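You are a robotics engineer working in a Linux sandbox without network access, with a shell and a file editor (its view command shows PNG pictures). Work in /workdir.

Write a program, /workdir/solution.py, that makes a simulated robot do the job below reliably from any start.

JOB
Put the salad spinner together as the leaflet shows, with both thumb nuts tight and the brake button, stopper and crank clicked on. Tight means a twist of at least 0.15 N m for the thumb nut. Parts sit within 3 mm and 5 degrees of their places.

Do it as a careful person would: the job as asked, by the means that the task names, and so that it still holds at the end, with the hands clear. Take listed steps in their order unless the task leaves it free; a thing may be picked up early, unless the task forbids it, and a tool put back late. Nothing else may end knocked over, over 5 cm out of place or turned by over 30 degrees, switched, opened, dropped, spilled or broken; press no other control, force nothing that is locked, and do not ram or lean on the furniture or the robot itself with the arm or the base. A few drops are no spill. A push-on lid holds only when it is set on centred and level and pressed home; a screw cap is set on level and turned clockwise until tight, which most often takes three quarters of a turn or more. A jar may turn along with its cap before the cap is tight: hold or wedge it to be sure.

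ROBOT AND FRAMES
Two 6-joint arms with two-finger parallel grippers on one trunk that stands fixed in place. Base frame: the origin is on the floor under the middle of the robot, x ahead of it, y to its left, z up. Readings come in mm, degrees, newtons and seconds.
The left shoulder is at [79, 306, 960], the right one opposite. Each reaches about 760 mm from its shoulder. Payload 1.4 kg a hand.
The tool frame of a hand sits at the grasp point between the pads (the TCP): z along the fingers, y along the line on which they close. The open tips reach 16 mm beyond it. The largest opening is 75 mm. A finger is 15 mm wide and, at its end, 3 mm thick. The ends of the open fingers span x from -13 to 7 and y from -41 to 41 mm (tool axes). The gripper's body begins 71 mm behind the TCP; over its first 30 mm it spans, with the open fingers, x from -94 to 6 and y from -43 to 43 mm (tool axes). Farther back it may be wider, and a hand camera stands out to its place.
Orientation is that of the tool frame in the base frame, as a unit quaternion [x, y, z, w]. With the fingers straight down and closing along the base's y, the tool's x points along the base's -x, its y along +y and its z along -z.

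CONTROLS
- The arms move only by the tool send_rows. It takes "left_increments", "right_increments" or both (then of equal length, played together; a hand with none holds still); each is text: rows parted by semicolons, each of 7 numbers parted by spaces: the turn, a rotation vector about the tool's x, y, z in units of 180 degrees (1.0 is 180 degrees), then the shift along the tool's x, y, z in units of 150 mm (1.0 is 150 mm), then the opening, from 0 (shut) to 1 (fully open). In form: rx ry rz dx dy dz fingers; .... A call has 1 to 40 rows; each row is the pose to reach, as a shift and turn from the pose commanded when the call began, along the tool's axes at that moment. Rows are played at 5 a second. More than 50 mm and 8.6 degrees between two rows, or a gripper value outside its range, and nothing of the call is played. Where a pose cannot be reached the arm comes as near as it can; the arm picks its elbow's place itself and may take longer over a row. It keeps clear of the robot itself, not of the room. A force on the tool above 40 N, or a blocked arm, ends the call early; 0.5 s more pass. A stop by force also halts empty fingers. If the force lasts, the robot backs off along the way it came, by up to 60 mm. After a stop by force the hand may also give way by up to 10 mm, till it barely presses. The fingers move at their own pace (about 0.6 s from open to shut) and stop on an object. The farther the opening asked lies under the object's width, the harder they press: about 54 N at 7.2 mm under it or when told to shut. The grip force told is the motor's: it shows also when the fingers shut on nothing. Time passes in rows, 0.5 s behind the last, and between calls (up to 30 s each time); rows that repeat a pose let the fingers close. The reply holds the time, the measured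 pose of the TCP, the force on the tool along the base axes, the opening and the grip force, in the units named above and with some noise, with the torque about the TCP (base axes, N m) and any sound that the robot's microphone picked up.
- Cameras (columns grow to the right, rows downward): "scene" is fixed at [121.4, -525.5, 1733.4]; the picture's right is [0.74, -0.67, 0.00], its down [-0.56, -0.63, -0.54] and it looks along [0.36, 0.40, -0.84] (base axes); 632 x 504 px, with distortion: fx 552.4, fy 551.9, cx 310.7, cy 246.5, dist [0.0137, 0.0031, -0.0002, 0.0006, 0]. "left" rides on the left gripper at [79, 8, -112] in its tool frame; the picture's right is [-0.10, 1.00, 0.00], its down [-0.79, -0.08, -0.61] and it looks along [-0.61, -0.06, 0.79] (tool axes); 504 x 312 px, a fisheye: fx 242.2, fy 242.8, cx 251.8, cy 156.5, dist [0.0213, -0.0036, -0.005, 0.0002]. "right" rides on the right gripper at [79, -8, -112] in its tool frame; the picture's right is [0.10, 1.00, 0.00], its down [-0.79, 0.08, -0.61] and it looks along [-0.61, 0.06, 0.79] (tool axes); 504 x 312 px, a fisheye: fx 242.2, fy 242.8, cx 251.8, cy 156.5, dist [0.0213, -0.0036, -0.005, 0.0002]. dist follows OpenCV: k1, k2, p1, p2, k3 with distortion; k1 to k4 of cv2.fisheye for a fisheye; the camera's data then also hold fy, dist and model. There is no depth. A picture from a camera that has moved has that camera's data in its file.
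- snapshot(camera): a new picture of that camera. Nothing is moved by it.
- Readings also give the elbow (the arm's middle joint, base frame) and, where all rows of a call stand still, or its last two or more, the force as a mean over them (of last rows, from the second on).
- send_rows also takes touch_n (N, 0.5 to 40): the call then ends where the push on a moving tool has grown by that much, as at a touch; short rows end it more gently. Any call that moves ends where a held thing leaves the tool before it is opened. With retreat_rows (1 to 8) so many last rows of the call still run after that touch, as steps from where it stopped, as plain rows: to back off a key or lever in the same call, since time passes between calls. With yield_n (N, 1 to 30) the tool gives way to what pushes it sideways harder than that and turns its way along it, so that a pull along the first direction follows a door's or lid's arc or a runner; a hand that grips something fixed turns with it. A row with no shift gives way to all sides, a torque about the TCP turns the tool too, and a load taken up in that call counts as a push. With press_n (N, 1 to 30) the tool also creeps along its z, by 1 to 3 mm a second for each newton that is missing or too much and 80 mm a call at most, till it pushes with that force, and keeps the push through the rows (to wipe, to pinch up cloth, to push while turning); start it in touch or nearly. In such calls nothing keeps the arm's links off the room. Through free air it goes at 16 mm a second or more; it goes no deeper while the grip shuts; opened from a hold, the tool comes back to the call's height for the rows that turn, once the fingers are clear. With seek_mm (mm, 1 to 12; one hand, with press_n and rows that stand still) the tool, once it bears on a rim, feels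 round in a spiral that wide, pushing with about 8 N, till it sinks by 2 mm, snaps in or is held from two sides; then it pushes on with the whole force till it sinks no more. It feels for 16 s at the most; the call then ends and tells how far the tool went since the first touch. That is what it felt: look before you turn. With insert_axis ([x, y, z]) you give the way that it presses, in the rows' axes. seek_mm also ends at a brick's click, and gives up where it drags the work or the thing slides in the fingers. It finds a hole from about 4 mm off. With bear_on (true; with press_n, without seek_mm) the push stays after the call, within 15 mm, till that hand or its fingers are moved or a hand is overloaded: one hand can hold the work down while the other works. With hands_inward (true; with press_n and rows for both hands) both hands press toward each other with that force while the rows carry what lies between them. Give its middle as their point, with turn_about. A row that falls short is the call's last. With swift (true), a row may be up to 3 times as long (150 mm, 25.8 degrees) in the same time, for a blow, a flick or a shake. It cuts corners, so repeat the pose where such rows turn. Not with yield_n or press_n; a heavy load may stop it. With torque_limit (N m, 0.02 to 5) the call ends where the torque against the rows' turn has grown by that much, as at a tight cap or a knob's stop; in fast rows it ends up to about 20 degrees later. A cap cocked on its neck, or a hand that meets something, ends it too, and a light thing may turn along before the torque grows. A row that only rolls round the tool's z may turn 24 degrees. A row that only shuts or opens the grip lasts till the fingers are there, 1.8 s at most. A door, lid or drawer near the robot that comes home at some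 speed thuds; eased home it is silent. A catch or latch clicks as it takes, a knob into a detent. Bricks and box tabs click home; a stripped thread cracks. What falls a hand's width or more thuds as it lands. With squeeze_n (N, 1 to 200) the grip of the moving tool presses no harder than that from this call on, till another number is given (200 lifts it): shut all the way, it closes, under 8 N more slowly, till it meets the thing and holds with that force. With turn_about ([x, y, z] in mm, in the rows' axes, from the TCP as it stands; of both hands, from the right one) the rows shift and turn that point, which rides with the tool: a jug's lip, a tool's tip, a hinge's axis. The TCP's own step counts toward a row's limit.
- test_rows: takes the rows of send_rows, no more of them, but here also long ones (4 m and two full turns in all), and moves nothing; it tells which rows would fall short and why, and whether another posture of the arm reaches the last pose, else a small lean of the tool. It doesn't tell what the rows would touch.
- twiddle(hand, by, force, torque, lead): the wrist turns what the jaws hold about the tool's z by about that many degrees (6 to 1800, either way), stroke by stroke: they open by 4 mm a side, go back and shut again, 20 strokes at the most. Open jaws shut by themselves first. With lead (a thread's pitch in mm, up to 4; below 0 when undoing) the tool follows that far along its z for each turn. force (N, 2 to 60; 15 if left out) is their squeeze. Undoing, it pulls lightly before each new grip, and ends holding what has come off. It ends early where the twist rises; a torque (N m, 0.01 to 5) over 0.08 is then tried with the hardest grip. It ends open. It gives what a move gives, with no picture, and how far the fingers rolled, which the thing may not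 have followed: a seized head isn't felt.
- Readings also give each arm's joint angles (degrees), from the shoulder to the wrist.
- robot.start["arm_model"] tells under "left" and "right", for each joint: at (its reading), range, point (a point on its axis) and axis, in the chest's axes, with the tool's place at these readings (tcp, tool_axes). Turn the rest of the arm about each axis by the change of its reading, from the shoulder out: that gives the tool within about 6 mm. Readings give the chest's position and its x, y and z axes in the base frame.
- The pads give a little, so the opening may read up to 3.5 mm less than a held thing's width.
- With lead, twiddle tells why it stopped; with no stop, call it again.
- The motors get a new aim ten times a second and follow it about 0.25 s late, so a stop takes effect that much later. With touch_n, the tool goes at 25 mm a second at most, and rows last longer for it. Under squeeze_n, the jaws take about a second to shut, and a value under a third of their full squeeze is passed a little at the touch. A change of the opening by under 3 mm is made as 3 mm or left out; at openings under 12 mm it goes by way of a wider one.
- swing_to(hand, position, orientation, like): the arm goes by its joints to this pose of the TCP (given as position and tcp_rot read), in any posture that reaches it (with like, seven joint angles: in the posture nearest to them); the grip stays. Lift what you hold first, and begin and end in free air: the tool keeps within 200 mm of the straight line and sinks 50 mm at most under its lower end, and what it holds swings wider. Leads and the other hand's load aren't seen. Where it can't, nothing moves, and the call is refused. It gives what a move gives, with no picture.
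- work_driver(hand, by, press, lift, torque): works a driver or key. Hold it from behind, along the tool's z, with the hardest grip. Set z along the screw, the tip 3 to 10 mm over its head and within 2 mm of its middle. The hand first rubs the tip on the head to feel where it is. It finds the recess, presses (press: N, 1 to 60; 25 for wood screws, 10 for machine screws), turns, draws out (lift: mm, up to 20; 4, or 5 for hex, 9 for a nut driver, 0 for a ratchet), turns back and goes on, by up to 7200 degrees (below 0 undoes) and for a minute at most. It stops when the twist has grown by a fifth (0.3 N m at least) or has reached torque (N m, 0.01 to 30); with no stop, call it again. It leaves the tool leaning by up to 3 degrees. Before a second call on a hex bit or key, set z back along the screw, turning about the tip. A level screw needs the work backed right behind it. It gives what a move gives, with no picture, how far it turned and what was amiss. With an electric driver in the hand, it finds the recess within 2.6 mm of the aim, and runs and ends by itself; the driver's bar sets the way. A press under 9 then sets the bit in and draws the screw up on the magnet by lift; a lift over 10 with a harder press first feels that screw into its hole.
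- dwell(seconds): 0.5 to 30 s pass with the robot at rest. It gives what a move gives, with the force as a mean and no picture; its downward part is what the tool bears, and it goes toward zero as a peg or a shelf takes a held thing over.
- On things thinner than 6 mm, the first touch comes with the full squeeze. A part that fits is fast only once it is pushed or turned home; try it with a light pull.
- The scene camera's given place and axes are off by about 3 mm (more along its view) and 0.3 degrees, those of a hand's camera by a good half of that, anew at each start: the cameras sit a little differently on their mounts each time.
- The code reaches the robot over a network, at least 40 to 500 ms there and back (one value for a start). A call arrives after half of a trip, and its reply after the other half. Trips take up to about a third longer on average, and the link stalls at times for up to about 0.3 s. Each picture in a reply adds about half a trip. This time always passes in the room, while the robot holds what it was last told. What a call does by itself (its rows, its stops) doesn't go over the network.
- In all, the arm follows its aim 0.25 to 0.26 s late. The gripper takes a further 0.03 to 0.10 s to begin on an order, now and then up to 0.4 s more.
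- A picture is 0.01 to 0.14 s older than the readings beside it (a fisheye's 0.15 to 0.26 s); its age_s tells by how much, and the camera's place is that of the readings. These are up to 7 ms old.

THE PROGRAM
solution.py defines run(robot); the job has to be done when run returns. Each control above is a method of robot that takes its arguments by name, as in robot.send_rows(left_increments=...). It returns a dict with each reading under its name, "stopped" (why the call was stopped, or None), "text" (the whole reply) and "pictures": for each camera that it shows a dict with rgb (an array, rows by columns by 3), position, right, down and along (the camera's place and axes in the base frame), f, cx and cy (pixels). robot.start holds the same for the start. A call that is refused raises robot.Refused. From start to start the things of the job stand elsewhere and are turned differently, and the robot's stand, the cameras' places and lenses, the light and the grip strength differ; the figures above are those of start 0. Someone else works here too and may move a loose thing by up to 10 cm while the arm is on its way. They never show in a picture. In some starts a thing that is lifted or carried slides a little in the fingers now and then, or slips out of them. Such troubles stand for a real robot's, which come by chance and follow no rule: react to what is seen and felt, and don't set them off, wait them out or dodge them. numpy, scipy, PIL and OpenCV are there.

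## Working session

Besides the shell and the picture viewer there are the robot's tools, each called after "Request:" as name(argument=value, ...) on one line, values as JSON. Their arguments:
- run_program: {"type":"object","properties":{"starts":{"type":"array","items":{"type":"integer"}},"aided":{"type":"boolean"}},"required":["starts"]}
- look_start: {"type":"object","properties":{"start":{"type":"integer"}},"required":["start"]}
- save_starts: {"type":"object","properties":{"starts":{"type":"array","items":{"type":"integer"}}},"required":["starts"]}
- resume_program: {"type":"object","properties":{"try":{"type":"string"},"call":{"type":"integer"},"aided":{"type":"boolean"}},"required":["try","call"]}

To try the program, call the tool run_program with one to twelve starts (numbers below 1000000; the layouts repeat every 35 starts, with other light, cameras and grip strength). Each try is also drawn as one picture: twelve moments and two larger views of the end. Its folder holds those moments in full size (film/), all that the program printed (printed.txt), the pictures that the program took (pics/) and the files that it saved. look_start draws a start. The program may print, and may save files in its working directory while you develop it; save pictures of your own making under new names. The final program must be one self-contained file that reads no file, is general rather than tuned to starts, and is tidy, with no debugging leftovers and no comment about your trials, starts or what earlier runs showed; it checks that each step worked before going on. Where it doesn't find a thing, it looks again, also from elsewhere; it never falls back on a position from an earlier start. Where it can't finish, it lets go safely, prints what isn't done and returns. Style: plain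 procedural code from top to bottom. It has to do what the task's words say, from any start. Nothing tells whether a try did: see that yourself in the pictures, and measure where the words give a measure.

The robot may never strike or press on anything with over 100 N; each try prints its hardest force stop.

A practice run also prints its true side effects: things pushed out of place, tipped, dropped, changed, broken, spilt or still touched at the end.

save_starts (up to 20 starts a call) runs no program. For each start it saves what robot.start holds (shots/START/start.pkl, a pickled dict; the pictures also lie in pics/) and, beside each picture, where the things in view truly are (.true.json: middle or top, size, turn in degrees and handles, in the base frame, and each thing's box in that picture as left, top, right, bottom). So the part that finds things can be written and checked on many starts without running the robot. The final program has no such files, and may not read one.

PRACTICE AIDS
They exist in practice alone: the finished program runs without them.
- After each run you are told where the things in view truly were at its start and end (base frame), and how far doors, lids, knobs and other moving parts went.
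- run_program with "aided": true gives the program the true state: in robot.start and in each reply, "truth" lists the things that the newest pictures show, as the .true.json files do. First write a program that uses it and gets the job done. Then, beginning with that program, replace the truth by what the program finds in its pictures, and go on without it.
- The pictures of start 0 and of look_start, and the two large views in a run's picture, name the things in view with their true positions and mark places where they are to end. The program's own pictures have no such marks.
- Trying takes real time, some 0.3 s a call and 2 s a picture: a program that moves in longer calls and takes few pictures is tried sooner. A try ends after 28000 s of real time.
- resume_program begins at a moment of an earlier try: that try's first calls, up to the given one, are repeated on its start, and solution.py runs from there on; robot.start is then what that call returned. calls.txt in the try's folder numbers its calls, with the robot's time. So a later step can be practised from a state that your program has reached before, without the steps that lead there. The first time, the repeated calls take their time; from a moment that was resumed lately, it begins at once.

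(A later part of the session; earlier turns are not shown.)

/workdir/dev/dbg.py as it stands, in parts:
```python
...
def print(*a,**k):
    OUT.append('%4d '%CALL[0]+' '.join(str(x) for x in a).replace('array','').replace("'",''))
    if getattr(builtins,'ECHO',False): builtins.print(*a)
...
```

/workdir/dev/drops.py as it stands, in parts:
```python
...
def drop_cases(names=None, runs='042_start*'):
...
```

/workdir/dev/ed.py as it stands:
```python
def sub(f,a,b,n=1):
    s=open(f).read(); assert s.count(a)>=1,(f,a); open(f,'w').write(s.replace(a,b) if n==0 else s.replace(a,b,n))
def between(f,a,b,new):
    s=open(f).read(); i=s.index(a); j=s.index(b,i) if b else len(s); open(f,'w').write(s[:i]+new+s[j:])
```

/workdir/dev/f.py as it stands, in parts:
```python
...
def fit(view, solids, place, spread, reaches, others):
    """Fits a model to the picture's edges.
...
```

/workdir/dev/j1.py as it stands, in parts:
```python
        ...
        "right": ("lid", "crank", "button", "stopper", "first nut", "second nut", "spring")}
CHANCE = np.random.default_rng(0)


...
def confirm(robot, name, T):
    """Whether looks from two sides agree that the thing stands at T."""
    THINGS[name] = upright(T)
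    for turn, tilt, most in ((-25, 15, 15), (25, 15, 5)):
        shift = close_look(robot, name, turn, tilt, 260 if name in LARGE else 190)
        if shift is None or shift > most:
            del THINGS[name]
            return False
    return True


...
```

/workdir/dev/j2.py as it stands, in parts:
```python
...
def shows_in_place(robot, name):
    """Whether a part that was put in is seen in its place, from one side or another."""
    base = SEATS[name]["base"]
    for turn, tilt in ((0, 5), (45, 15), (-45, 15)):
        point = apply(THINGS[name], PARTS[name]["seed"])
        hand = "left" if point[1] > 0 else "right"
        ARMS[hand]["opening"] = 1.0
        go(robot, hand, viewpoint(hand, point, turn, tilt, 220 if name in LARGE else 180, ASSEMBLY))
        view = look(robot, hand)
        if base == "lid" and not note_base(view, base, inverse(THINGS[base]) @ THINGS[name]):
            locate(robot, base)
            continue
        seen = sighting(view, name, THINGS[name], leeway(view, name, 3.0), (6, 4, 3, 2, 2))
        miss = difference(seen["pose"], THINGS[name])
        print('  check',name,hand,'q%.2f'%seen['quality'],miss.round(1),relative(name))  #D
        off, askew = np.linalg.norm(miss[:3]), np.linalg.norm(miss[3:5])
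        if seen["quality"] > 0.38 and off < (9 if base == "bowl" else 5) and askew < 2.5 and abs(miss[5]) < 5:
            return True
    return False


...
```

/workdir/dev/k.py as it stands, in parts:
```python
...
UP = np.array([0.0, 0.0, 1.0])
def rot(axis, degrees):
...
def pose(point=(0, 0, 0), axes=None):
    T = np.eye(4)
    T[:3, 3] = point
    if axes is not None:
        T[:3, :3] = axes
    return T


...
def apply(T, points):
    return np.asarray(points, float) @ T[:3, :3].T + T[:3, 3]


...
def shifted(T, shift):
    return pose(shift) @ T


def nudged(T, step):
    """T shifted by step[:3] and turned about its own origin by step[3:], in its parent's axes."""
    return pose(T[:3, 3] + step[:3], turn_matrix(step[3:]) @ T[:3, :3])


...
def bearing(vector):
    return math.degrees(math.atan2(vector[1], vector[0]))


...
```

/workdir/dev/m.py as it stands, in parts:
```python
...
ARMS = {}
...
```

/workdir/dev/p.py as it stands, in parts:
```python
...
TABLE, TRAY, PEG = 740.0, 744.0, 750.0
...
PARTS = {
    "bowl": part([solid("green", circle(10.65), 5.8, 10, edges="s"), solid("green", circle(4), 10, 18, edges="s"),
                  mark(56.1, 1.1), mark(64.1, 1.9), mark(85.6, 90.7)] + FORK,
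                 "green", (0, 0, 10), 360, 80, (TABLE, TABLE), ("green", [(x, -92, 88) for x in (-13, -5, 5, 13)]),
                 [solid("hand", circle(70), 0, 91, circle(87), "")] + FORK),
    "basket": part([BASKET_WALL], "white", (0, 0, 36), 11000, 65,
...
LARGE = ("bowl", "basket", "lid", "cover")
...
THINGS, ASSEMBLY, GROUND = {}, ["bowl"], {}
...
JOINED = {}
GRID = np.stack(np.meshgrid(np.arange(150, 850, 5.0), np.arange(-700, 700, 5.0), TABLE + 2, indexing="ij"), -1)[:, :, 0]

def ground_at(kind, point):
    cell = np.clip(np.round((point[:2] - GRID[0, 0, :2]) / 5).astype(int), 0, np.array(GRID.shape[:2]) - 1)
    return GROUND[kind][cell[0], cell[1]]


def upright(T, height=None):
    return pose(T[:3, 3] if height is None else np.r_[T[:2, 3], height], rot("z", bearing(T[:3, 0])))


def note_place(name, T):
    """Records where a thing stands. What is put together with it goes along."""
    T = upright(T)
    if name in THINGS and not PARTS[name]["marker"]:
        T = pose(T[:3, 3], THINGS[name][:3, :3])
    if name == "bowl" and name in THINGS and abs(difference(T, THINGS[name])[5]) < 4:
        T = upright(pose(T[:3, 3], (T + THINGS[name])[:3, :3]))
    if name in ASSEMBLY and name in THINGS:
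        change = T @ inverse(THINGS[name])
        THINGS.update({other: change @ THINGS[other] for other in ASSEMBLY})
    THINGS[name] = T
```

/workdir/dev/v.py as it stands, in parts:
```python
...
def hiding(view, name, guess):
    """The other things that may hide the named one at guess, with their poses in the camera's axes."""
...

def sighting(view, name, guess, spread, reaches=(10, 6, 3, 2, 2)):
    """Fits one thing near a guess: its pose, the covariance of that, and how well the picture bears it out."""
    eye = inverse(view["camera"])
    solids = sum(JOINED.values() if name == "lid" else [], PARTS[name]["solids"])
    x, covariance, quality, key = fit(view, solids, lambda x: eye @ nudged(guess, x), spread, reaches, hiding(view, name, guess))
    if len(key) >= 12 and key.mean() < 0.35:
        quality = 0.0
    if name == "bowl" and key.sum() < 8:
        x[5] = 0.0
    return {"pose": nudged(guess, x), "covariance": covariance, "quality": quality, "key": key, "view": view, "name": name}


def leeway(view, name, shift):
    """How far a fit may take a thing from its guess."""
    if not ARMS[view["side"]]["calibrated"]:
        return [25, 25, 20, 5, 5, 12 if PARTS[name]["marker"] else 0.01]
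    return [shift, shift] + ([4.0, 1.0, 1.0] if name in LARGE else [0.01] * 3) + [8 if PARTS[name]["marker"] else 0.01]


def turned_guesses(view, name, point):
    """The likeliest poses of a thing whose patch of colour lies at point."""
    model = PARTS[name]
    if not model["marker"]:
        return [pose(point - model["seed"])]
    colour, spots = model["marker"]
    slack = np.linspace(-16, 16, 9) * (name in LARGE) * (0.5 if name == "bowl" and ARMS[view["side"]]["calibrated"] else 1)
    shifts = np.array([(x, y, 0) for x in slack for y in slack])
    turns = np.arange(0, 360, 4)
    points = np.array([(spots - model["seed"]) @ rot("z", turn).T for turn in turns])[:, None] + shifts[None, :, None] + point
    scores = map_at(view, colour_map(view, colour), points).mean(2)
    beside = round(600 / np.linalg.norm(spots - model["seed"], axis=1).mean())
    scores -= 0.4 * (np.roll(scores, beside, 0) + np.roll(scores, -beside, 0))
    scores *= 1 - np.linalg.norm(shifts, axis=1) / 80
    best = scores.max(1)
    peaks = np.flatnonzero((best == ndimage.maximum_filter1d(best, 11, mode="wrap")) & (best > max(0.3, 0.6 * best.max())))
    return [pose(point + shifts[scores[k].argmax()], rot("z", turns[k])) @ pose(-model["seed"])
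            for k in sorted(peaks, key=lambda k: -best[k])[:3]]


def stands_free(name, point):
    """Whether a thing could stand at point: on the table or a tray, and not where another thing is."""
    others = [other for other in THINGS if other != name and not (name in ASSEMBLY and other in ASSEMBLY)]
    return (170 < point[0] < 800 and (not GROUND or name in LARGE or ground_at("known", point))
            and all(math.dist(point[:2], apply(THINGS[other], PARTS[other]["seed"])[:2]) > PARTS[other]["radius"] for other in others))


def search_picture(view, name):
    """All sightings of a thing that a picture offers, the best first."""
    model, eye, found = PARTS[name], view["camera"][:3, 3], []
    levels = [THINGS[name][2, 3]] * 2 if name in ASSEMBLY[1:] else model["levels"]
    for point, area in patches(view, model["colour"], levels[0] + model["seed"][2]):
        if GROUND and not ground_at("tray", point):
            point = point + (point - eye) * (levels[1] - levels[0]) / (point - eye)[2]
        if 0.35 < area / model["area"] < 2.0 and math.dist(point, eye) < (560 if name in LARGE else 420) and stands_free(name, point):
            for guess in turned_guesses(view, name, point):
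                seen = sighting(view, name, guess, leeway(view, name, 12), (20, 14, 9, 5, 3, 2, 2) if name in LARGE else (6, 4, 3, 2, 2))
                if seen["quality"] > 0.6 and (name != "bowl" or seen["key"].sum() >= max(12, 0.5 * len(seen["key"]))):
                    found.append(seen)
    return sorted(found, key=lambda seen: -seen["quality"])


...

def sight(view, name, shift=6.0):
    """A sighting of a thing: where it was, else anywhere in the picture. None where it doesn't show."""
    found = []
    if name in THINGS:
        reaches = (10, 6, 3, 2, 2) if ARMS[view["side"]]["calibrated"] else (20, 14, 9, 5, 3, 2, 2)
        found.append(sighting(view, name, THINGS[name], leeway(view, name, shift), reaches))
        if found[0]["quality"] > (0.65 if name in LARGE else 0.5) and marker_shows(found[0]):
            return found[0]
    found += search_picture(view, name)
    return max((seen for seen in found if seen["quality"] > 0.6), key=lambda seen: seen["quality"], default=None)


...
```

```bash
cd /workdir/dev; python3 - <<'E'
from ed import *
between('p.py','def note_place','    if name == "bowl" and name in THINGS','''def tilt_of(T):
    return math.degrees(math.acos(np.clip(T[2, 2], -1, 1)))


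def fallen(T):
    return tilt_of(T) > 40


def middle_of(name, T):
    return apply(T, PARTS[name]["seed"])


def foot_of(name, T):
    return min(apply(T, piece["corners"])[:, 2].min() for piece in PARTS[name]["bulk"])


def resting(name, point, tilt, turn):
    """The pose of a part whose middle is over a point of the ground, with its x raised by tilt and then turned so far."""
    T = pose(axes=rot("z", turn) @ rot("y", -tilt)) @ pose(-PARTS[name]["seed"])
    return shifted(T, point - UP * foot_of(name, T))


def note_place(name, T):
    """Records where a thing is. What is put together with it goes along."""
    if name in ASSEMBLY or tilt_of(T) < 4:
        T = upright(T)
        if name in THINGS and not PARTS[name]["marker"] and not fallen(THINGS[name]):
            T = pose(T[:3, 3], THINGS[name][:3, :3])
''')
sub('v.py','''def leeway(view, name, shift):
    """How far a fit may take a thing from its guess."""
    if not ARMS[view["side"]]["calibrated"]:
        return [25, 25, 20, 5, 5, 12 if PARTS[name]["marker"] else 0.01]
    return [shift, shift] + ([4.0, 1.0, 1.0] if name in LARGE else [0.01] * 3) + [8 if PARTS[name]["marker"] else 0.01]
''','''def leeway(view, name, guess, shift):
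    """How far a fit may take a thing from its guess."""
    turn = 8 if PARTS[name]["marker"] or 40 < tilt_of(guess) < 170 else 0.01
    if not ARMS[view["side"]]["calibrated"]:
        return [25, 25, 20, 5, 5, 1.5 * turn]
    return [shift, shift] + ([4.0, 1.0, 1.0] if name in LARGE else [0.01] * 3) + [turn]
''')
sub('v.py','def sighting(view, name, guess, spread, reaches=(10, 6, 3, 2, 2)):','def sighting(view, name, guess, shift, reaches):')
sub('v.py','''    x, covariance, quality, key = fit(view, solids, lambda x: eye @ nudged(guess, x), spread, reaches, hiding(view, name, guess))''',
'''    spread = leeway(view, name, guess, shift)
    x, covariance, quality, key = fit(view, solids, lambda x: eye @ nudged(guess, x), spread, reaches, hiding(view, name, guess))''')
s=open('v.py').read(); a=s.index('def leeway'); b=s.index('def turned_guesses'); blk=s[a:b]; s=s[:a]+s[b:]; s=s.replace('def sighting',blk+'def sighting'); open('v.py','w').write(s)
sub('v.py','sighting(view, name, guess, leeway(view, name, 12), ','sighting(view, name, guess, 12, ')
sub('v.py','sighting(view, name, THINGS[name], leeway(view, name, shift), reaches)','sighting(view, name, THINGS[name], 6, reaches)')
sub('v.py','def sight(view, name, shift=6.0):','def sight(view, name):')
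sub('j2.py','leeway(view, name, 3.0)','3')
sub('v.py','def stands_free','''def fallen_guesses(view, name, point):
    """The poses that a fall may have left a part in, if its patch of colour lies at point."""
    ground, line, guesses = TRAY if ground_at("tray", point) else TABLE, point - view["camera"][:3, 3], []
    for tilt in PARTS[name]["falls"]:
        height = middle_of(name, resting(name, UP * ground, tilt, 0))[2]
        under = np.r_[(point + line * (height - point[2]) / line[2])[:2], ground]
        turns = [bearing(line) + CHANCE.uniform(-40, 40)] if tilt % 180 == 0 and name not in LARGE else range(0, 360, 20)
        guesses += [resting(name, under, tilt, turn) for turn in turns]
    return guesses


def stands_free''')
sub('v.py','''            for guess in turned_guesses(view, name, point):
''','''            loose = "front" in GROUND and name not in ASSEMBLY
            for guess in turned_guesses(view, name, point) + (fallen_guesses(view, name, point) if loose else []):
''')
sub('j1.py','CHANCE = np.random.default_rng(0)\n','')
sub('p.py','GRID = np.stack','CHANCE = np.random.default_rng(0)\nGRID = np.stack')
sub('j1.py','    THINGS[name] = upright(T)\n    for turn, tilt, most','    note_place(name, T)\n    for turn, tilt, most')
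E
cat > t70.py <<'E'
from drops import *
import sol,time
for run,name,t,views,origin in drop_cases(sys.argv[1].split(',')):
    GROUND['front']=0; t0=time.time()
    far=search_picture(views[0],name)
    ok=lambda s:math.dist(middle_of(name,s['pose'])[:2],t['centre'][:2])<20
    found=[s for v in views[1:] for s in search_picture(v,name)[:6] if ok(s)]
    rows=[]
    for s in found:
        S=[sighting(v,name,s['pose'],2,(3,2,2)) for v in views[1:]]
        rows.append((np.mean([x['quality'] for x in S]),round(tilt_of(s['pose'])),round(bearing(s['pose'][:3,1])),s['pose'][2,3]))
    best={}
    for r in sorted(rows,reverse=True): best.setdefault(r[1],r)
    print(run,name,'true',t['tilt'],'z',t['centre'][2],'| far',[(round(s['quality'],2),round(tilt_of(s['pose'])),ok(s)) for s in far[:1]],'| ',' '.join('%d:%.2f'%(k,r[0]) for k,r in best.items()),'%.0fs'%(time.time()-t0),'' if best and abs(list(best)[0]-t['tilt'])<26 else '  <<<<')
E
(python3 t70.py "button,stopper,drive gear,pinion,crank" > /tmp/o1.txt 2>&1 &  python3 t70.py "first nut,second nut,spring,cover" > /tmp/o2.txt 2>&1; wait); sort -k2,2 -s /tmp/o1.txt /tmp/o2.txt
```

```text
205 button true 90 z 758.0 | far [(0.87, 90, True)] |  90:0.80 2s 
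207 button true 180 z 754.0 | far [(0.82, 180, True)] |  0:0.85 180:0.83 2s   <<<<
210 button true 0 z 754.0 | far [(0.82, 0, True)] |  0:0.88 2s 
211 button true 90 z 758.0 | far [(0.9, 90, True)] |  90:0.85 2s 
212 button true 90 z 758.0 | far [(0.81, 90, True)] |  90:0.85 2s 
213 button true 180 z 754.0 | far [(0.95, 180, True)] |  0:0.88 180:0.85 2s   <<<<
214 button true 90 z 758.0 | far [(0.87, 90, True)] |  90:0.85 2s 
215 button true 0 z 754.0 | far [(0.84, 0, True)] |  0:0.86 1s 
216 button true 0 z 754.0 | far [(0.85, 0, True)] |  0:0.88 2s 
217 button true 0 z 754.0 | far [(0.87, 0, True)] |  0:0.86 1s 
218 button true 25 z 759.0 | far [(0.66, 90, True)] |   1s   <<<<
219 button true 90 z 758.0 | far [(0.77, 90, True)] |  90:0.69 2s 
207 cover true 0 z 753.0 | far [(0.96, 0, True)] |  0:0.94 4s 
211 cover true 0 z 753.0 | far [(0.96, 0, True)] |  0:0.96 4s 
213 cover true 0 z 753.0 | far [(0.97, 0, True)] |  0:0.93 4s 
215 cover true 0 z 753.0 | far [(0.92, 1, True)] |  0:0.96 4s 
216 cover true 0 z 753.0 | far [(0.91, 0, True)] |  0:0.96 179:0.52 4s 
219 cover true 0 z 753.0 | far [(0.96, 1, True)] |  0:0.97 178:0.58 4s 
205 crank true 0 z 761.0 | far [(0.88, 0, True)] |  0:0.85 2s 
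211 crank true 15 z 768.0 | far [(0.67, 149, True)] |   2s   <<<<
213 crank true 0 z 761.0 | far [(0.83, 0, True)] |  0:0.76 2s 
214 crank true 0 z 761.0 | far [(0.91, 0, True)] |  0:0.81 2s 
215 crank true 0 z 761.0 | far [(0.85, 0, False)] |  0:0.51 1s 
216 crank true 0 z 761.0 | far [(0.86, 0, True)] |  0:0.77 2s 
217 crank true 0 z 761.0 | far [(0.86, 0, True)] |  0:0.74 2s 
218 crank true 0 z 761.0 | far [(0.81, 0, True)] |  0:0.75 2s 
219 crank true 0 z 761.0 | far [(0.77, 0, True)] |  0:0.69 2s 
205 drive gear true 0 z 760.0 | far [(0.86, 0, True)] |  0:0.67 134:0.53 2s 
207 drive gear true 136 z 754.0 | far [(0.82, 134, True)] |  134:0.74 2s 
210 drive gear true 0 z 760.0 | far [(0.91, 0, True)] |  0:0.68 2s 
211 drive gear true 0 z 766.0 | far [(0.89, 0, True)] |  0:0.65 134:0.59 2s 
212 drive gear true 17 z 765.0 | far [(0.7, 0, True)] |  0:0.57 2s 
213 drive gear true 0 z 760.0 | far [(0.91, 0, True)] |  0:0.63 2s 
214 drive gear true 137 z 754.0 | far [(0.74, 134, True)] |  134:0.73 2s 
215 drive gear true 0 z 760.0 | far [(0.91, 0, True)] |  0:0.79 2s 
216 drive gear true 128 z 757.0 | far [(0.63, 134, True)] |  134:0.55 2s 
217 drive gear true 0 z 766.0 | far [(0.86, 0, True)] |  0:0.63 134:0.48 2s 
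218 drive gear true 128 z 757.0 | far [] |  134:0.71 2s 
219 drive gear true 18 z 766.0 | far [(0.83, 134, True)] |  134:0.64 0:0.62 2s   <<<<
205 first nut true 90 z 752.0 | far [] |  90:0.81 73:0.65 2s 
207 first nut true 133 z 761.0 | far [(0.91, 90, True)] |  90:0.46 73:0.42 4s   <<<<
210 first nut true 0 z 758.0 | far [(0.94, 0, True)] |  0:0.94 3s 
211 first nut true 102 z 759.0 | far [(0.78, 90, True)] |  90:0.59 4s 
212 first nut true 24 z 762.0 | far [(0.62, 73, True)] |  73:0.41 4s   <<<<
213 first nut true 73 z 755.0 | far [(0.9, 73, True)] |  73:0.68 90:0.42 3s 
214 first nut true 0 z 758.0 | far [(0.94, 0, True)] |  0:0.92 73:0.44 3s 
215 first nut true 90 z 756.0 | far [(0.82, 90, True)] |  90:0.63 73:0.52 3s 
216 first nut true 180 z 758.0 | far [(0.93, 180, True)] |  180:0.78 73:0.50 90:0.48 4s 
217 first nut true 73 z 755.0 | far [(0.7, 90, True)] |  90:0.58 73:0.58 4s 
218 first nut true 90 z 756.0 | far [(0.93, 90, True)] |  90:0.64 73:0.56 4s 
219 first nut true 73 z 755.0 | far [(0.92, 73, True)] |  73:0.78 90:0.55 0:0.48 3s 
205 pinion true 90 z 754.0 | far [(0.84, 90, True)] |  90:0.84 2s 
207 pinion true 180 z 745.0 | far [] |   0s   <<<<
210 pinion true 90 z 754.0 | far [] |   0s   <<<<
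211 pinion true 0 z 749.0 | far [(0.93, 0, True)] |  0:0.79 2s 
212 pinion true 0 z 749.0 | far [(0.91, 0, True)] |  0:0.77 2s 
213 pinion true 90 z 750.0 | far [(0.83, 90, True)] |  90:0.79 0:0.51 1s 
214 pinion true 0 z 749.0 | far [(0.94, 0, True)] |  0:0.81 2s 
215 pinion true 90 z 754.0 | far [(0.86, 90, True)] |  90:0.76 2s 
216 pinion true 90 z 754.0 | far [(0.86, 90, True)] |  90:0.83 2s 
217 pinion true 21 z 752.0 | far [(0.71, 90, True)] |  0:0.70 90:0.50 2s 
219 pinion true 0 z 745.0 | far [(0.91, 0, True)] |  0:0.74 2s 
205 second nut true 180 z 758.0 | far [(0.94, 180, True)] |  180:0.77 0:0.50 73:0.43 3s 
207 second nut true 73 z 755.0 | far [(0.83, 73, True)] |  73:0.60 90:0.53 3s 
210 second nut true 73 z 755.0 | far [] |   0s   <<<<
211 second nut true 71 z 755.0 | far [(0.74, 73, True)] |  73:0.71 90:0.64 4s 
212 second nut true 180 z 758.0 | far [(0.95, 180, True)] |  180:0.71 73:0.52 90:0.36 4s 
213 second nut true 180 z 758.0 | far [(0.94, 180, True)] |  180:0.64 0:0.48 2s 
214 second nut true 73 z 755.0 | far [] |  73:0.82 1s 
215 second nut true 180 z 758.0 | far [(0.86, 180, True)] |  180:0.66 0:0.52 73:0.48 3s 
216 second nut true 180 z 758.0 | far [(0.78, 180, True)] |  180:0.50 73:0.36 4s 
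217 second nut true 180 z 758.0 | far [(0.93, 180, True)] |  180:0.66 73:0.58 90:0.35 3s 
218 second nut true 73 z 755.0 | far [(0.86, 73, True)] |  73:0.56 90:0.54 4s 
219 second nut true 180 z 758.0 | far [(0.95, 180, True)] |  180:0.71 0:0.51 73:0.48 3s 
207 spring true 90 z 747.0 | far [(0.71, 90, True)] |  90:0.66 0:0.50 3s 
210 spring true 180 z 753.0 | far [] |  0:0.90 90:0.77 5s   <<<<
211 spring true 90 z 747.0 | far [(0.86, 0, True)] |  90:0.77 3s 
213 spring true 180 z 753.0 | far [(0.88, 90, True)] |  0:0.87 90:0.54 4s   <<<<
214 spring true 90 z 747.0 | far [(0.76, 90, True)] |  90:0.69 2s 
215 spring true 90 z 747.0 | far [(0.89, 90, False)] |  90:0.64 4s 
216 spring true 90 z 751.0 | far [(0.91, 0, True)] |  90:0.91 0:0.50 4s 
217 spring true 90 z 747.0 | far [(0.68, 0, False)] |  90:0.72 3s 
218 spring true 90 z 750.0 | far [] |   0s   <<<<
219 spring true 90 z 747.0 | far [(0.88, 90, True)] |  90:0.88 5s 
205 stopper true 49 z 756.0 | far [(0.73, 0, True)] |  90:0.68 0:0.61 180:0.55 2s   <<<<
207 stopper true 90 z 751.0 | far [(0.94, 90, True)] |  90:0.76 2s 
210 stopper true 90 z 755.0 | far [(0.85, 90, True)] |  90:0.80 0:0.55 2s 
211 stopper true 90 z 755.0 | far [] |   0s   <<<<
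213 stopper true 180 z 754.0 | far [(0.93, 180, True)] |  180:0.87 0:0.65 2s 
214 stopper true 60 z 755.0 | far [(0.81, 90, True)] |   2s   <<<<
215 stopper true 180 z 754.0 | far [(0.9, 180, True)] |  180:0.81 0:0.60 2s 
216 stopper true 90 z 755.0 | far [(0.81, 90, True)] |  90:0.87 2s 
217 stopper true 90 z 751.0 | far [] |   0s   <<<<
218 stopper true 90 z 765.0 | far [] |   0s   <<<<
219 stopper true 180 z 754.0 | far [(0.88, 180, True)] |  180:0.88 0:0.80 90:0.46 2s 
```

```bash
cd /workdir/dev; ls; wc -l k.py c.py s.py f.py p.py m.py v.py g.py h.py j1.py j2.py dbg.py r1.py r2.py; cat mk.sh fin.sh
```

```text
allviews.pkl
ba.pkl
bench.py
c.py
dbg.py
drops.py
dry.py
e60.py
ed.py
ev.py
f.py
f_old.py
fin.sh
g.py
h.py
j1.py
j2.py
k.py
kin0.py
last.py
lay.py
layouts.pkl
lib.py
lidviews.pkl
m.py
m0.py
mk.sh
mont.py
old1
old2
old3
old4
old5
old6
ov.py
p.py
pc.py
pics.py
r1.py
r2.py
rec.py
rep.py
res.py
s.py
sa.sh
sm.py
sm2.py
sol.py
spring.pkl
st.py
survey.pkl
t1.py
t10.py
t11.py
t12.py
t13.py
t14.py
t15.py
t16.py
t17.py
t18.py
t19.py
t2.py
t20.py
t21.py
t22.py
t23.py
t24.py
t25.py
t26.py
t27.py
t28.py
t29.py
t3.py
t30.py
t31.py
t32.py
t33.py
t34.py
t35.py
t36.py
t4.py
t40.py
t41.py
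t42.py
t43.py
t44.py
t45.py
t46.py
t47.py
t48.py
t49.py
t5.py
t50.py
t51.py
t52.py
t53.py
t54.py
t55.py
t56.py
t57.py
t6.py
t60.py
t61.py
t62.py
t63.py
t64.py
t65.py
t66.py
t7.py
t70.py
t8.py
t9.py
top.py
v.py
v17.pkl
x.py
x2.py
x3.py
   133 k.py
    32 c.py
   127 s.py
   119 f.py
   127 p.py
   195 m.py
   222 v.py
    87 g.py
   266 h.py
   197 j1.py
   392 j2.py
    82 dbg.py
    15 r1.py
    58 r2.py
  2052 total
#!/bin/bash
# usage: mk.sh files... ; concatenates dev sources into solution.py
cd /workdir/dev; cat k.py c.py s.py f.py p.py m.py v.py g.py h.py j*.py dbg.py "$@" > ../solution.py; python3 -m py_compile ../solution.py
#!/bin/bash
# builds the final, debug-free solution.py
cd /workdir/dev; cat top.py k.py c.py s.py f.py p.py m.py v.py g.py h.py j*.py | grep -v '#D$' > ../solution.py; python3 -m py_compile ../solution.py; wc ../solution.py
```

```bash
cd /workdir/dev; cat k.py c.py s.py f.py
```

```text
import math

import cv2
import numpy as np
from scipy import ndimage
from scipy.spatial import ConvexHull
from scipy.spatial.transform import Rotation

# ---------------------------------------------------------------- poses

DOWN = np.diag([-1.0, 1.0, -1.0])
UP = np.array([0.0, 0.0, 1.0])


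def rot(axis, degrees):
    c, s = math.cos(math.radians(degrees)), math.sin(math.radians(degrees))
    if axis == "x":
        return np.array([[1, 0, 0], [0, c, -s], [0, s, c]])
    if axis == "y":
        return np.array([[c, 0, s], [0, 1, 0], [-s, 0, c]])
    return np.array([[c, -s, 0], [s, c, 0], [0, 0, 1]])


def pose(point=(0, 0, 0), axes=None):
    T = np.eye(4)
    T[:3, 3] = point
    if axes is not None:
        T[:3, :3] = axes
    return T


def inverse(T):
    return pose(-T[:3, :3].T @ T[:3, 3], T[:3, :3].T)


def apply(T, points):
    return np.asarray(points, float) @ T[:3, :3].T + T[:3, 3]


def turn_matrix(vector):
    return cv2.Rodrigues(np.radians(np.asarray(vector, float)))[0]


def turn_vector(axes):
    return Rotation.from_matrix(axes).as_rotvec(degrees=True)


def shifted(T, shift):
    return pose(shift) @ T


def nudged(T, step):
    """T shifted by step[:3] and turned about its own origin by step[3:], in its parent's axes."""
    return pose(T[:3, 3] + step[:3], turn_matrix(step[3:]) @ T[:3, :3])


def difference(A, B):
    """The step that nudges B to A."""
    return np.r_[A[:3, 3] - B[:3, 3], turn_vector(A[:3, :3] @ B[:3, :3].T)]


def wrap(degrees):
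    return (degrees + 180.0) % 360.0 - 180.0


def bearing(vector):
    return math.degrees(math.atan2(vector[1], vector[0]))


def apart(A, B):
    """The level distance between two poses."""
    return math.hypot(*(A - B)[:2, 3])


def hand_axes(heading, tilt, lean=0.0):
    """Fingers down, pointing by tilt toward heading and by lean to the left of it, with the camera behind them."""
    return rot("z", heading) @ rot("x", lean) @ rot("y", -tilt) @ DOWN


# ---------------------------------------------------------------- arm geometry

ARM_BASE = {"left": np.array([60.0, 300.0, 960.0]), "right": np.array([60.0, -300.0, 960.0])}
LINKS = np.array([[0, 0, 0], [20, 0, 0], [0, 0, 264], [245, 0, 60], [0, 0, -74], [0, 0, 0]], float)
JOINT_AXES = "zyyyxz"
TCP_IN_WRIST = pose([-44.0, 0.0, -166.3], DOWN)
JOINT_LOW = np.array([-148.0, -88.0, -88.0, -178.0, -88.0, -118.0])
JOINT_HIGH = np.array([148.0, 118.0, 85.0, -2.0, 88.0, 118.0])


def joints_of(reply, hand):
    """The six joint readings, counted about the base's axes from the arm's square posture."""
    a = reply[hand + "_joint angles"]
    side = 1.0 if hand == "right" else -1.0
    return np.array([side * a[0], a[1], a[3] - 90.0, a[4] - 90.0, side * (90.0 - a[5]), -side * a[6]])


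def chain(hand, q):
    """The TCP's pose, and a point on each joint's axis with that axis."""
    point, axes, points, spins = ARM_BASE[hand], np.eye(3), [], []
    for link, name, angle in zip(LINKS, JOINT_AXES, q):
        point = point + axes @ link
        points.append(point)
        spins.append(axes[:, "xyz".index(name)])
        axes = axes @ rot(name, angle)
    return pose(point, axes) @ TCP_IN_WRIST, np.array(points), np.array(spins)


def forward(hand, q):
    return chain(hand, q)[0]


def jacobian(hand, q):
    """Shift (mm) and turn (degrees) of the TCP for one degree of each joint."""
    T, points, spins = chain(hand, q)
    return np.vstack([np.radians(np.cross(spins, T[:3, 3] - points)).T, spins.T])


def solve_joints(hand, T):
    """The elbow-up joint angles for a pose of the TCP, or for an array of poses; NaN beyond the arm's length."""
    wrist = T @ inverse(TCP_IN_WRIST)
    x, y, z = np.moveaxis(wrist[..., :3, 3] - ARM_BASE[hand], -1, 0)
    swing = np.arctan2(y, x)
    c, s = np.cos(swing)[..., None], np.sin(swing)[..., None]
    ahead, across = c * wrist[..., 0, :3] + s * wrist[..., 1, :3], c * wrist[..., 1, :3] - s * wrist[..., 0, :3]
    pitch = np.arctan2(ahead[..., 2], wrist[..., 2, 2])
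    side, roll = -np.arcsin(np.clip(across[..., 2], -1, 1)), np.arctan2(across[..., 0], across[..., 1])
    out, up = np.hypot(x, y) - 20.0 + 74.0 * np.sin(pitch), z + 74.0 * np.cos(pitch)
    upper, fore = 264.0, math.hypot(245.0, 60.0)
    cosine = (out ** 2 + up ** 2 - upper ** 2 - fore ** 2) / (2 * upper * fore)
    bend = np.arccos(np.where(np.abs(cosine) < 1, cosine, np.nan))
    shoulder = np.arctan2(out, up) - np.arctan2(fore * np.sin(bend), upper + fore * np.cos(bend))
    elbow = bend - math.atan2(245.0, 60.0)
    return np.degrees(np.stack([swing, shoulder, elbow, pitch - shoulder - elbow, side, roll], -1))


# ---------------------------------------------------------------- cameras

def camera_pose(picture):
    axes = np.column_stack([picture["right"], picture["down"], picture["along"]]).astype(float)
    u, _, vt = np.linalg.svd(axes)
    return pose(picture["position"], u @ vt)


def lens_curve(picture, angle):
    k, a2 = picture["dist"], angle * angle
    return angle * (1 + a2 * (k[0] + a2 * (k[1] + a2 * (k[2] + a2 * k[3]))))


def project(picture, points):
    """Pixels of points given in a hand camera's axes."""
    points = np.asarray(points, float)
    side = np.maximum(np.hypot(points[..., 0], points[..., 1]), 1e-9)
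    scale = lens_curve(picture, np.minimum(np.arctan2(side, points[..., 2]), 1.5)) / side
    return np.stack([picture["cx"] + picture["f"] * scale * points[..., 0],
                     picture["cy"] + picture["fy"] * scale * points[..., 1]], -1)


def sight_lines(picture, pixels):
    """Unit directions of pixels, in a hand camera's axes."""
    pixels = np.asarray(pixels, float)
    x, y = (pixels[..., 0] - picture["cx"]) / picture["f"], (pixels[..., 1] - picture["cy"]) / picture["fy"]
    radius = np.maximum(np.hypot(x, y), 1e-9)
    table = np.linspace(0, 1.5, 300)
    angle = np.interp(radius, lens_curve(picture, table), table)
    return np.stack([np.sin(angle) * x / radius, np.sin(angle) * y / radius, np.cos(angle)], -1)


# ---------------------------------------------------------------- solid models

def circle(radius, x=0.0, y=0.0):
    angles = np.linspace(0, 2 * math.pi, 24 if radius < 8 else 36 if radius < 30 else 96, endpoint=False)
    return np.column_stack([x + radius * np.cos(angles), y + radius * np.sin(angles)])


def rounded_box(x0, x1, y0, y1, near=0.0, far=None):
    """A rectangle's outline, with the corners at x0 rounded by near and those at x1 by far."""
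    far = near if far is None else far
    points = []
    for k, (x, y, radius) in enumerate([(x1, y1, far), (x0, y1, near), (x0, y0, near), (x1, y0, far)]):
        middle = np.array([x - radius * (1 if k in (0, 3) else -1), y - radius * (1 if k < 2 else -1)])
        for angle in np.radians(90 * k + np.linspace(0, 90, 7 if radius else 1)):
            points.append(middle + radius * np.array([math.cos(angle), math.sin(angle)]))
    return np.array(points)


def solid(colour, outline, bottom, top, upper_outline=None, edges="so"):
    """An upright convex solid.

    Edges to fit: s its silhouette, t that without its foot, o the rim of its top, m a mere mark at its top;
    k if they are key to the thing's turn.
    """
    upper_outline = outline if upper_outline is None else upper_outline
    n = len(outline)
    low, high = np.c_[outline, np.full(n, bottom)], np.c_[upper_outline, np.full(n, top)]
    normals = np.vstack([np.cross(np.roll(low, -1, 0) - low, high - low), UP, -UP])
    normals /= np.linalg.norm(normals, axis=1, keepdims=True)
    offsets = np.r_[np.sum(normals[:n] * low, 1), top, -bottom]
    index = np.arange(n)
    starts, ends = np.vstack([high, low, low]), np.vstack([np.roll(high, -1, 0), np.roll(low, -1, 0), high])
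    faces = np.vstack([np.c_[index, np.full(n, n)], np.c_[index, np.full(n, n + 1)], np.c_[index, np.roll(index, 1)]])
    counts = np.maximum(1, np.round(np.linalg.norm(ends - starts, axis=1) / 4.0)).astype(int)
    counts[n:2 * n] *= "t" not in edges
    edge = np.repeat(np.arange(3 * n), counts)
    share = np.concatenate([(np.arange(count) + 0.5) / count for count in counts])
    return {"colour": colour, "edges": edges, "normals": normals, "offsets": offsets,
            "corners": np.vstack([low, high]), "middle": high.mean(0) - UP * min(1.0, (top - bottom) / 2),
            "points": starts[edge] + (ends - starts)[edge] * share[:, None], "along": (ends - starts)[edge],
            "faces": faces[edge], "on_rim": edge < n}


def moved(piece, T):
    """A solid taken to the pose T."""
    normals = piece["normals"] @ T[:3, :3].T
    return dict(piece, normals=normals, offsets=piece["offsets"] + normals @ T[:3, 3], along=piece["along"] @ T[:3, :3].T,
                **{key: apply(T, piece[key]) for key in ("corners", "middle", "points")})


def screen(corners):
    """A convex piece of the gripper, which only hides things."""
    planes = ConvexHull(corners).equations
    return {"colour": "hand", "edges": "", "normals": planes[:, :3], "offsets": -planes[:, 3],
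            "corners": np.array(corners, float)}


def finger_solids(side):
    tip = [(x, y, z) for x, y, z in [(7, -1, 18), (7, 3.5, 18), (-4, -1, 18), (-4, 3.5, 18),
                                     (9, -1, -4), (9, 7.5, -4), (-24, -1, -4), (-24, 5, -4)]]
    root = tip[4:] + [(10, 25, -53), (10, 25, -70), (10, -1, -70), (-94, -1, -70), (-94, 12, -70), (-50, -1, -28)]
    return [screen([(x, side * y, z) for x, y, z in piece]) for piece in (tip, root)]


FINGERS = {side: finger_solids(side) for side in (-1, 1)}
PALM = [screen([(x, y, z) for x in (-94, 10) for y in (-62, 62) for z in (-150, -63)])]


def first_hits(scene, lines):
    """For sight lines from the camera: the depth of the first solid met, its colour and its number."""
    depth, number = np.full(len(lines), np.inf), np.full(len(lines), -1)
    colours = []
    for solids, T in scene:
        eye, local = inverse(T)[:3, 3], lines @ T[:3, :3]
        for piece in solids:
            colours.append(piece["colour"])
            if "m" in piece["edges"]:
                continue
            middle = piece["corners"].mean(0)
            reach = np.sum((piece["corners"] - middle) ** 2, 1).max()
            near = np.flatnonzero(np.sum((middle - eye) ** 2) - (local @ (middle - eye)) ** 2 < reach)
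            slope = local[near] @ piece["normals"].T
            slope[slope == 0] = 1e-12
            crossing = (piece["offsets"] - piece["normals"] @ eye) / slope
            enter = np.where(slope < 0, crossing, 0).max(1, initial=0)
            leave = np.where(slope > 0, crossing, np.inf).min(1, initial=np.inf)
            hit = (enter < leave) & (enter < depth[near])
            depth[near[hit]], number[near[hit]] = enter[hit], len(colours) - 1
    return depth, np.array(colours + [""])[number], number


def visible_edges(picture, solids, T, others):
    """Sample points on the edges of a model that the camera sees; T and the others' poses are in its axes."""
    eye = inverse(T)[:3, 3]
    found = {"point": [], "out": [], "crease": [], "colour": [], "source": []}
    for k, piece in enumerate(solids):
        if not piece["edges"]:
            continue
        facing = (piece["normals"] @ eye > piece["offsets"])[piece["faces"]]
        silhouette = (facing[:, 0] != facing[:, 1]) & bool({"s", "t"} & set(piece["edges"]))
        crease = piece["on_rim"] & facing[:, 1] & (("m" in piece["edges"]) | (facing[:, 0] & ("o" in piece["edges"])))
        chosen = np.flatnonzero(silhouette | crease)
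        out = np.cross(piece["points"][chosen] - eye, piece["along"][chosen])
        middle = np.where(crease[chosen, None], piece["points"][piece["on_rim"]].mean(0), piece["middle"])
        out *= np.sign(np.sum(out * (piece["points"][chosen] - middle), 1))[:, None]
        found["point"].append(piece["points"][chosen])
        found["out"].append(out / np.maximum(np.linalg.norm(out, axis=1, keepdims=True), 1e-9))
        found["crease"].append(crease[chosen])
        found["colour"].append(np.full(len(chosen), piece["colour"], dtype="U8"))
        found["source"].append(np.c_[np.full(len(chosen), k), chosen])
    found = {key: np.concatenate(value) for key, value in found.items()}
    seen = apply(T, found["point"])
    distance = np.linalg.norm(seen, axis=1)
    pixel = project(picture, seen)
    normal = project(picture, seen + 0.2 * found["out"] @ T[:3, :3].T) - pixel
    normal /= np.maximum(np.linalg.norm(normal, axis=1, keepdims=True), 1e-9)
    probes = np.concatenate([pixel + step * normal for step in (-2.0, -0.5, 0.5, 2.5)])
    depth, colour, number = (a.reshape(4, -1) for a in first_hits([(solids, T)] + others, sight_lines(picture, probes)))
    height, width = picture["rgb"].shape[:2]
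    good = np.all((pixel > 3) & (pixel < (width - 4, height - 4)), 1) & (seen[:, 2] > 0.46 * distance)
    good &= (depth[2] > distance - 3) & ~np.any((colour == "hand") & (depth < distance + 12), 0)
    good &= found["crease"] | ((colour[1] == found["colour"]) & (colour[2] != found["colour"]) & (colour[3] != found["colour"]))
    good &= ~found["crease"] | ((depth[0] > distance - 6) & (depth[3] > distance - 6))
    found.update(pixel=pixel, normal=normal, behind=colour[3])
    return {key: value[good] for key, value in found.items()}


# ---------------------------------------------------------------- colours and edges

# Each colour is a stretch in the plane of log(red / green) and log(blue / green), from glossy to deep, and so wide.
COLOURS = {
    "green": ((-0.36, -0.34), (-1.3, -1.2), 0.16), "lime": ((-0.16, -0.6), (-0.3, -1.7), 0.13),
    "yellow": ((0.1, -0.72), (0.2, -1.9), 0.11), "orange": ((0.42, -0.76), (0.65, -1.6), 0.14),
    "red": ((0.75, -0.12), (1.7, -0.5), 0.2), "blue": ((-0.2, 0.25), (-1.0, 0.8), 0.14),
    "white": ((0.0, 0.0), (0.01, -0.04), 0.11), "black": ((0.04, 0.0), (-0.25, -0.25), 0.13),
    "steel": ((0.0, 0.0), (0.01, -0.04), 0.11),
}


def balanced(rgb):
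    """The picture with the gripper's grey made neutral and the bright areas brought to one level."""
    image = rgb.astype(np.float32)
    grey = image[272:304, 190:320].mean((0, 1)) + 20.0
    image *= grey.mean() / grey
    return image * (180.0 / max(60.0, float(np.percentile(image[:240, 30:474].max(2), 85))))


def likeness(colour, rgb):
    """From 0 to 1: how much balanced pixels look like the colour."""
    logs = np.log(np.maximum(rgb, 0) + 8.0)
    start, end, width = (np.array(value) for value in COLOURS[colour])
    offset, way = np.stack([logs[..., 0] - logs[..., 1], logs[..., 2] - logs[..., 1]], -1) - start, end - start
    offset -= np.clip(offset @ way / (way @ way), 0, 1)[..., None] * way
    match = np.exp(-np.sum(offset ** 2, -1) / (2 * width ** 2))
    if colour == "white":
        match *= np.clip((rgb.max(-1) - 55.0) / 35.0, 0, 1)
    if colour == "black":
        match = np.maximum(match * np.clip((115.0 - rgb.max(-1)) / 35.0, 0, 1), np.clip((38.0 - rgb.max(-1)) / 12.0, 0, 1))
    return match


def grey_specks(image):
    """From 0 to 1: how much greyer a small spot is than the coloured ground around it; a dark spot counts for more."""
    logs = np.log(cv2.GaussianBlur(image, (0, 0), 0.6) + 8.0)
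    tones = np.dstack([np.linalg.norm(logs[..., ::2] - logs[..., 1:2], axis=2), logs[..., 1] - 2])
    tint, light = (cv2.medianBlur(np.clip(70 * tones[..., k], 0, 255).astype(np.uint8), 41) / 70.0 for k in (0, 1))
    specks = np.clip((tint - tones[..., 0]) / np.maximum(tint, 0.3) * np.clip(2.2 + 12 * (light - tones[..., 1]), 2.2, 6), 0, 1)
    for step, size in ((cv2.MORPH_CLOSE, 7), (cv2.MORPH_OPEN, 5)):
        specks = cv2.morphologyEx(specks, step, cv2.getStructuringElement(cv2.MORPH_ELLIPSE, (size, size)))
    return specks


def sample(image, pixels):
    pixels = pixels.astype(np.float32)
    return cv2.remap(image, pixels[..., 0], pixels[..., 1], cv2.INTER_CUBIC, borderMode=cv2.BORDER_REPLICATE)


def find_edges(image, edges, reach):
    """How far along its normal the picture's edge lies from each model edge point, and a weight for it."""
    steps = np.arange(-reach - 3.0, reach + 3.25, 0.5)
    profile = sample(image, edges["pixel"][:, None] + steps[:, None] * edges["normal"][:, None])
    slope = np.linalg.norm(profile[:, 7:-5] - profile[:, 5:-7], axis=2)
    before, after = (np.linalg.norm(profile[:, a:len(steps) - 12 + a] - profile[:, a - 2:len(steps) - 14 + a], axis=2) for a in (6, 8))
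    steps = steps[6:-6]
    trust = np.ones_like(slope)
    for colour in set(edges["colour"][~edges["crease"]]):
        rows = (edges["colour"] == colour) & ~edges["crease"]
        match = likeness(colour, profile[rows])
        level = profile[rows].max(2)
        darker = np.clip(3.5 - 5 * level[:, 9:-3] / (level[:, 3:-9] + 1), 0, 1) * (colour == "green")
        outside = np.minimum(match[:, 11:-1], match[:, 9:-3]) * (1 - darker)
        trust[rows] = np.clip(np.max([match[:, :-12], match[:, 1:-11], match[:, 3:-9]], 0) - outside, 0, 1)
    trust[edges["crease"]] = np.abs(steps) <= (2.0 if reach <= 3 else -1.0)
    score = np.minimum(slope, 30.0) * trust * (slope >= before) * (slope > after) * (1 - 0.4 * np.abs(steps) / reach)
    rows, best = np.arange(len(score)), score.argmax(1)
    peak, low, high = slope[rows, best], before[rows, best], after[rows, best]
    offset = steps[best] + 0.25 * (high - low) / np.maximum(2 * peak - low - high, 1e-6)
    weight = np.clip((peak - 4.0) / 10.0, 0, 1) * np.clip(2 * trust[rows, best] - 0.4, 0, 1) * (score[rows, best] > 0)
    return np.where(weight > 0, offset, 0.0), weight


def find_wire(specks, edges, reach):
    """The same for a coil: its whole outline is shifted to where it best encloses a grey speck."""
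    steps = np.arange(-reach, reach + 0.1, reach / 8)
    shifts = np.array([(x, y) for x in steps for y in steps])
    inner, outer = (np.mean([sample(specks, shifts[:, None] + edges["pixel"] + step * edges["normal"]) for step in band], 0)
                    for band in ((-0.5, -1.5, -2.5), (1.0, 2.0, 3.0)))
    score = (inner - outer).mean(1)
    share = np.exp((score - score.max()) / 0.02)
    return edges["normal"] @ (share @ shifts / share.sum()), np.clip((inner - outer)[score.argmax()] * 1.5 - 0.2, 0, 1)


def fit(view, solids, place, spread, reaches, others):
    """Fits a model to the picture's edges.

    place(x) gives its pose in the camera's axes, and spread how far each x may lie from zero.
    Returns x, its covariance, from 0 to 1 how much of the model's edges was found, and which of its key edges were.
    """
    picture, spread = view["picture"], np.asarray(spread, float)
    x = np.zeros(len(spread))
    for reach in reaches:
        edges = visible_edges(picture, solids, place(x), others + view["hand"])
        if len(edges["pixel"]) < 8:
            return x, np.diag(spread ** 2), 0.0, np.zeros(0)
        wire = solids[0]["colour"] == "wire"
        offset, weights = find_wire(colour_map(view, "wire"), edges, reach) if wire else find_edges(view["image"], edges, reach)
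        target = edges["pixel"] + offset[:, None] * edges["normal"]

        def misfit(x):
            return np.sum((project(picture, apply(place(x), edges["point"])) - target) * edges["normal"], 1)

        error = misfit(x)
        slopes = np.column_stack([(misfit(x + 0.01 * unit) - error) / 0.01 for unit in np.eye(len(x))])
        step = np.zeros(len(x))
        for scale in (0.6, 0.35, 0.25, 0.25):
            trust = weights / (1 + ((error + slopes @ step) / (scale * reach)) ** 2) ** 2 / (0.3 * reach) ** 2
            information = slopes.T @ (slopes * trust[:, None]) + np.diag(spread ** -2)
            step = -np.linalg.solve(information, slopes.T @ (trust * error) + x / spread ** 2)
        x = x + step
    agree = (np.abs(misfit(x)) < 1.0) & (weights > 0.2)
    share = np.minimum(1.0, 20.0 / np.maximum(np.bincount(edges["source"][:, 0]), 1))[edges["source"][:, 0]]
    view["matches"] = [(edges, target, weights)]  #D
    key = np.array(["k" in piece["edges"] for piece in solids])[edges["source"][:, 0]]
    return x, np.linalg.inv(information), float(share @ agree / (share.sum() + 2)), agree[key]
```

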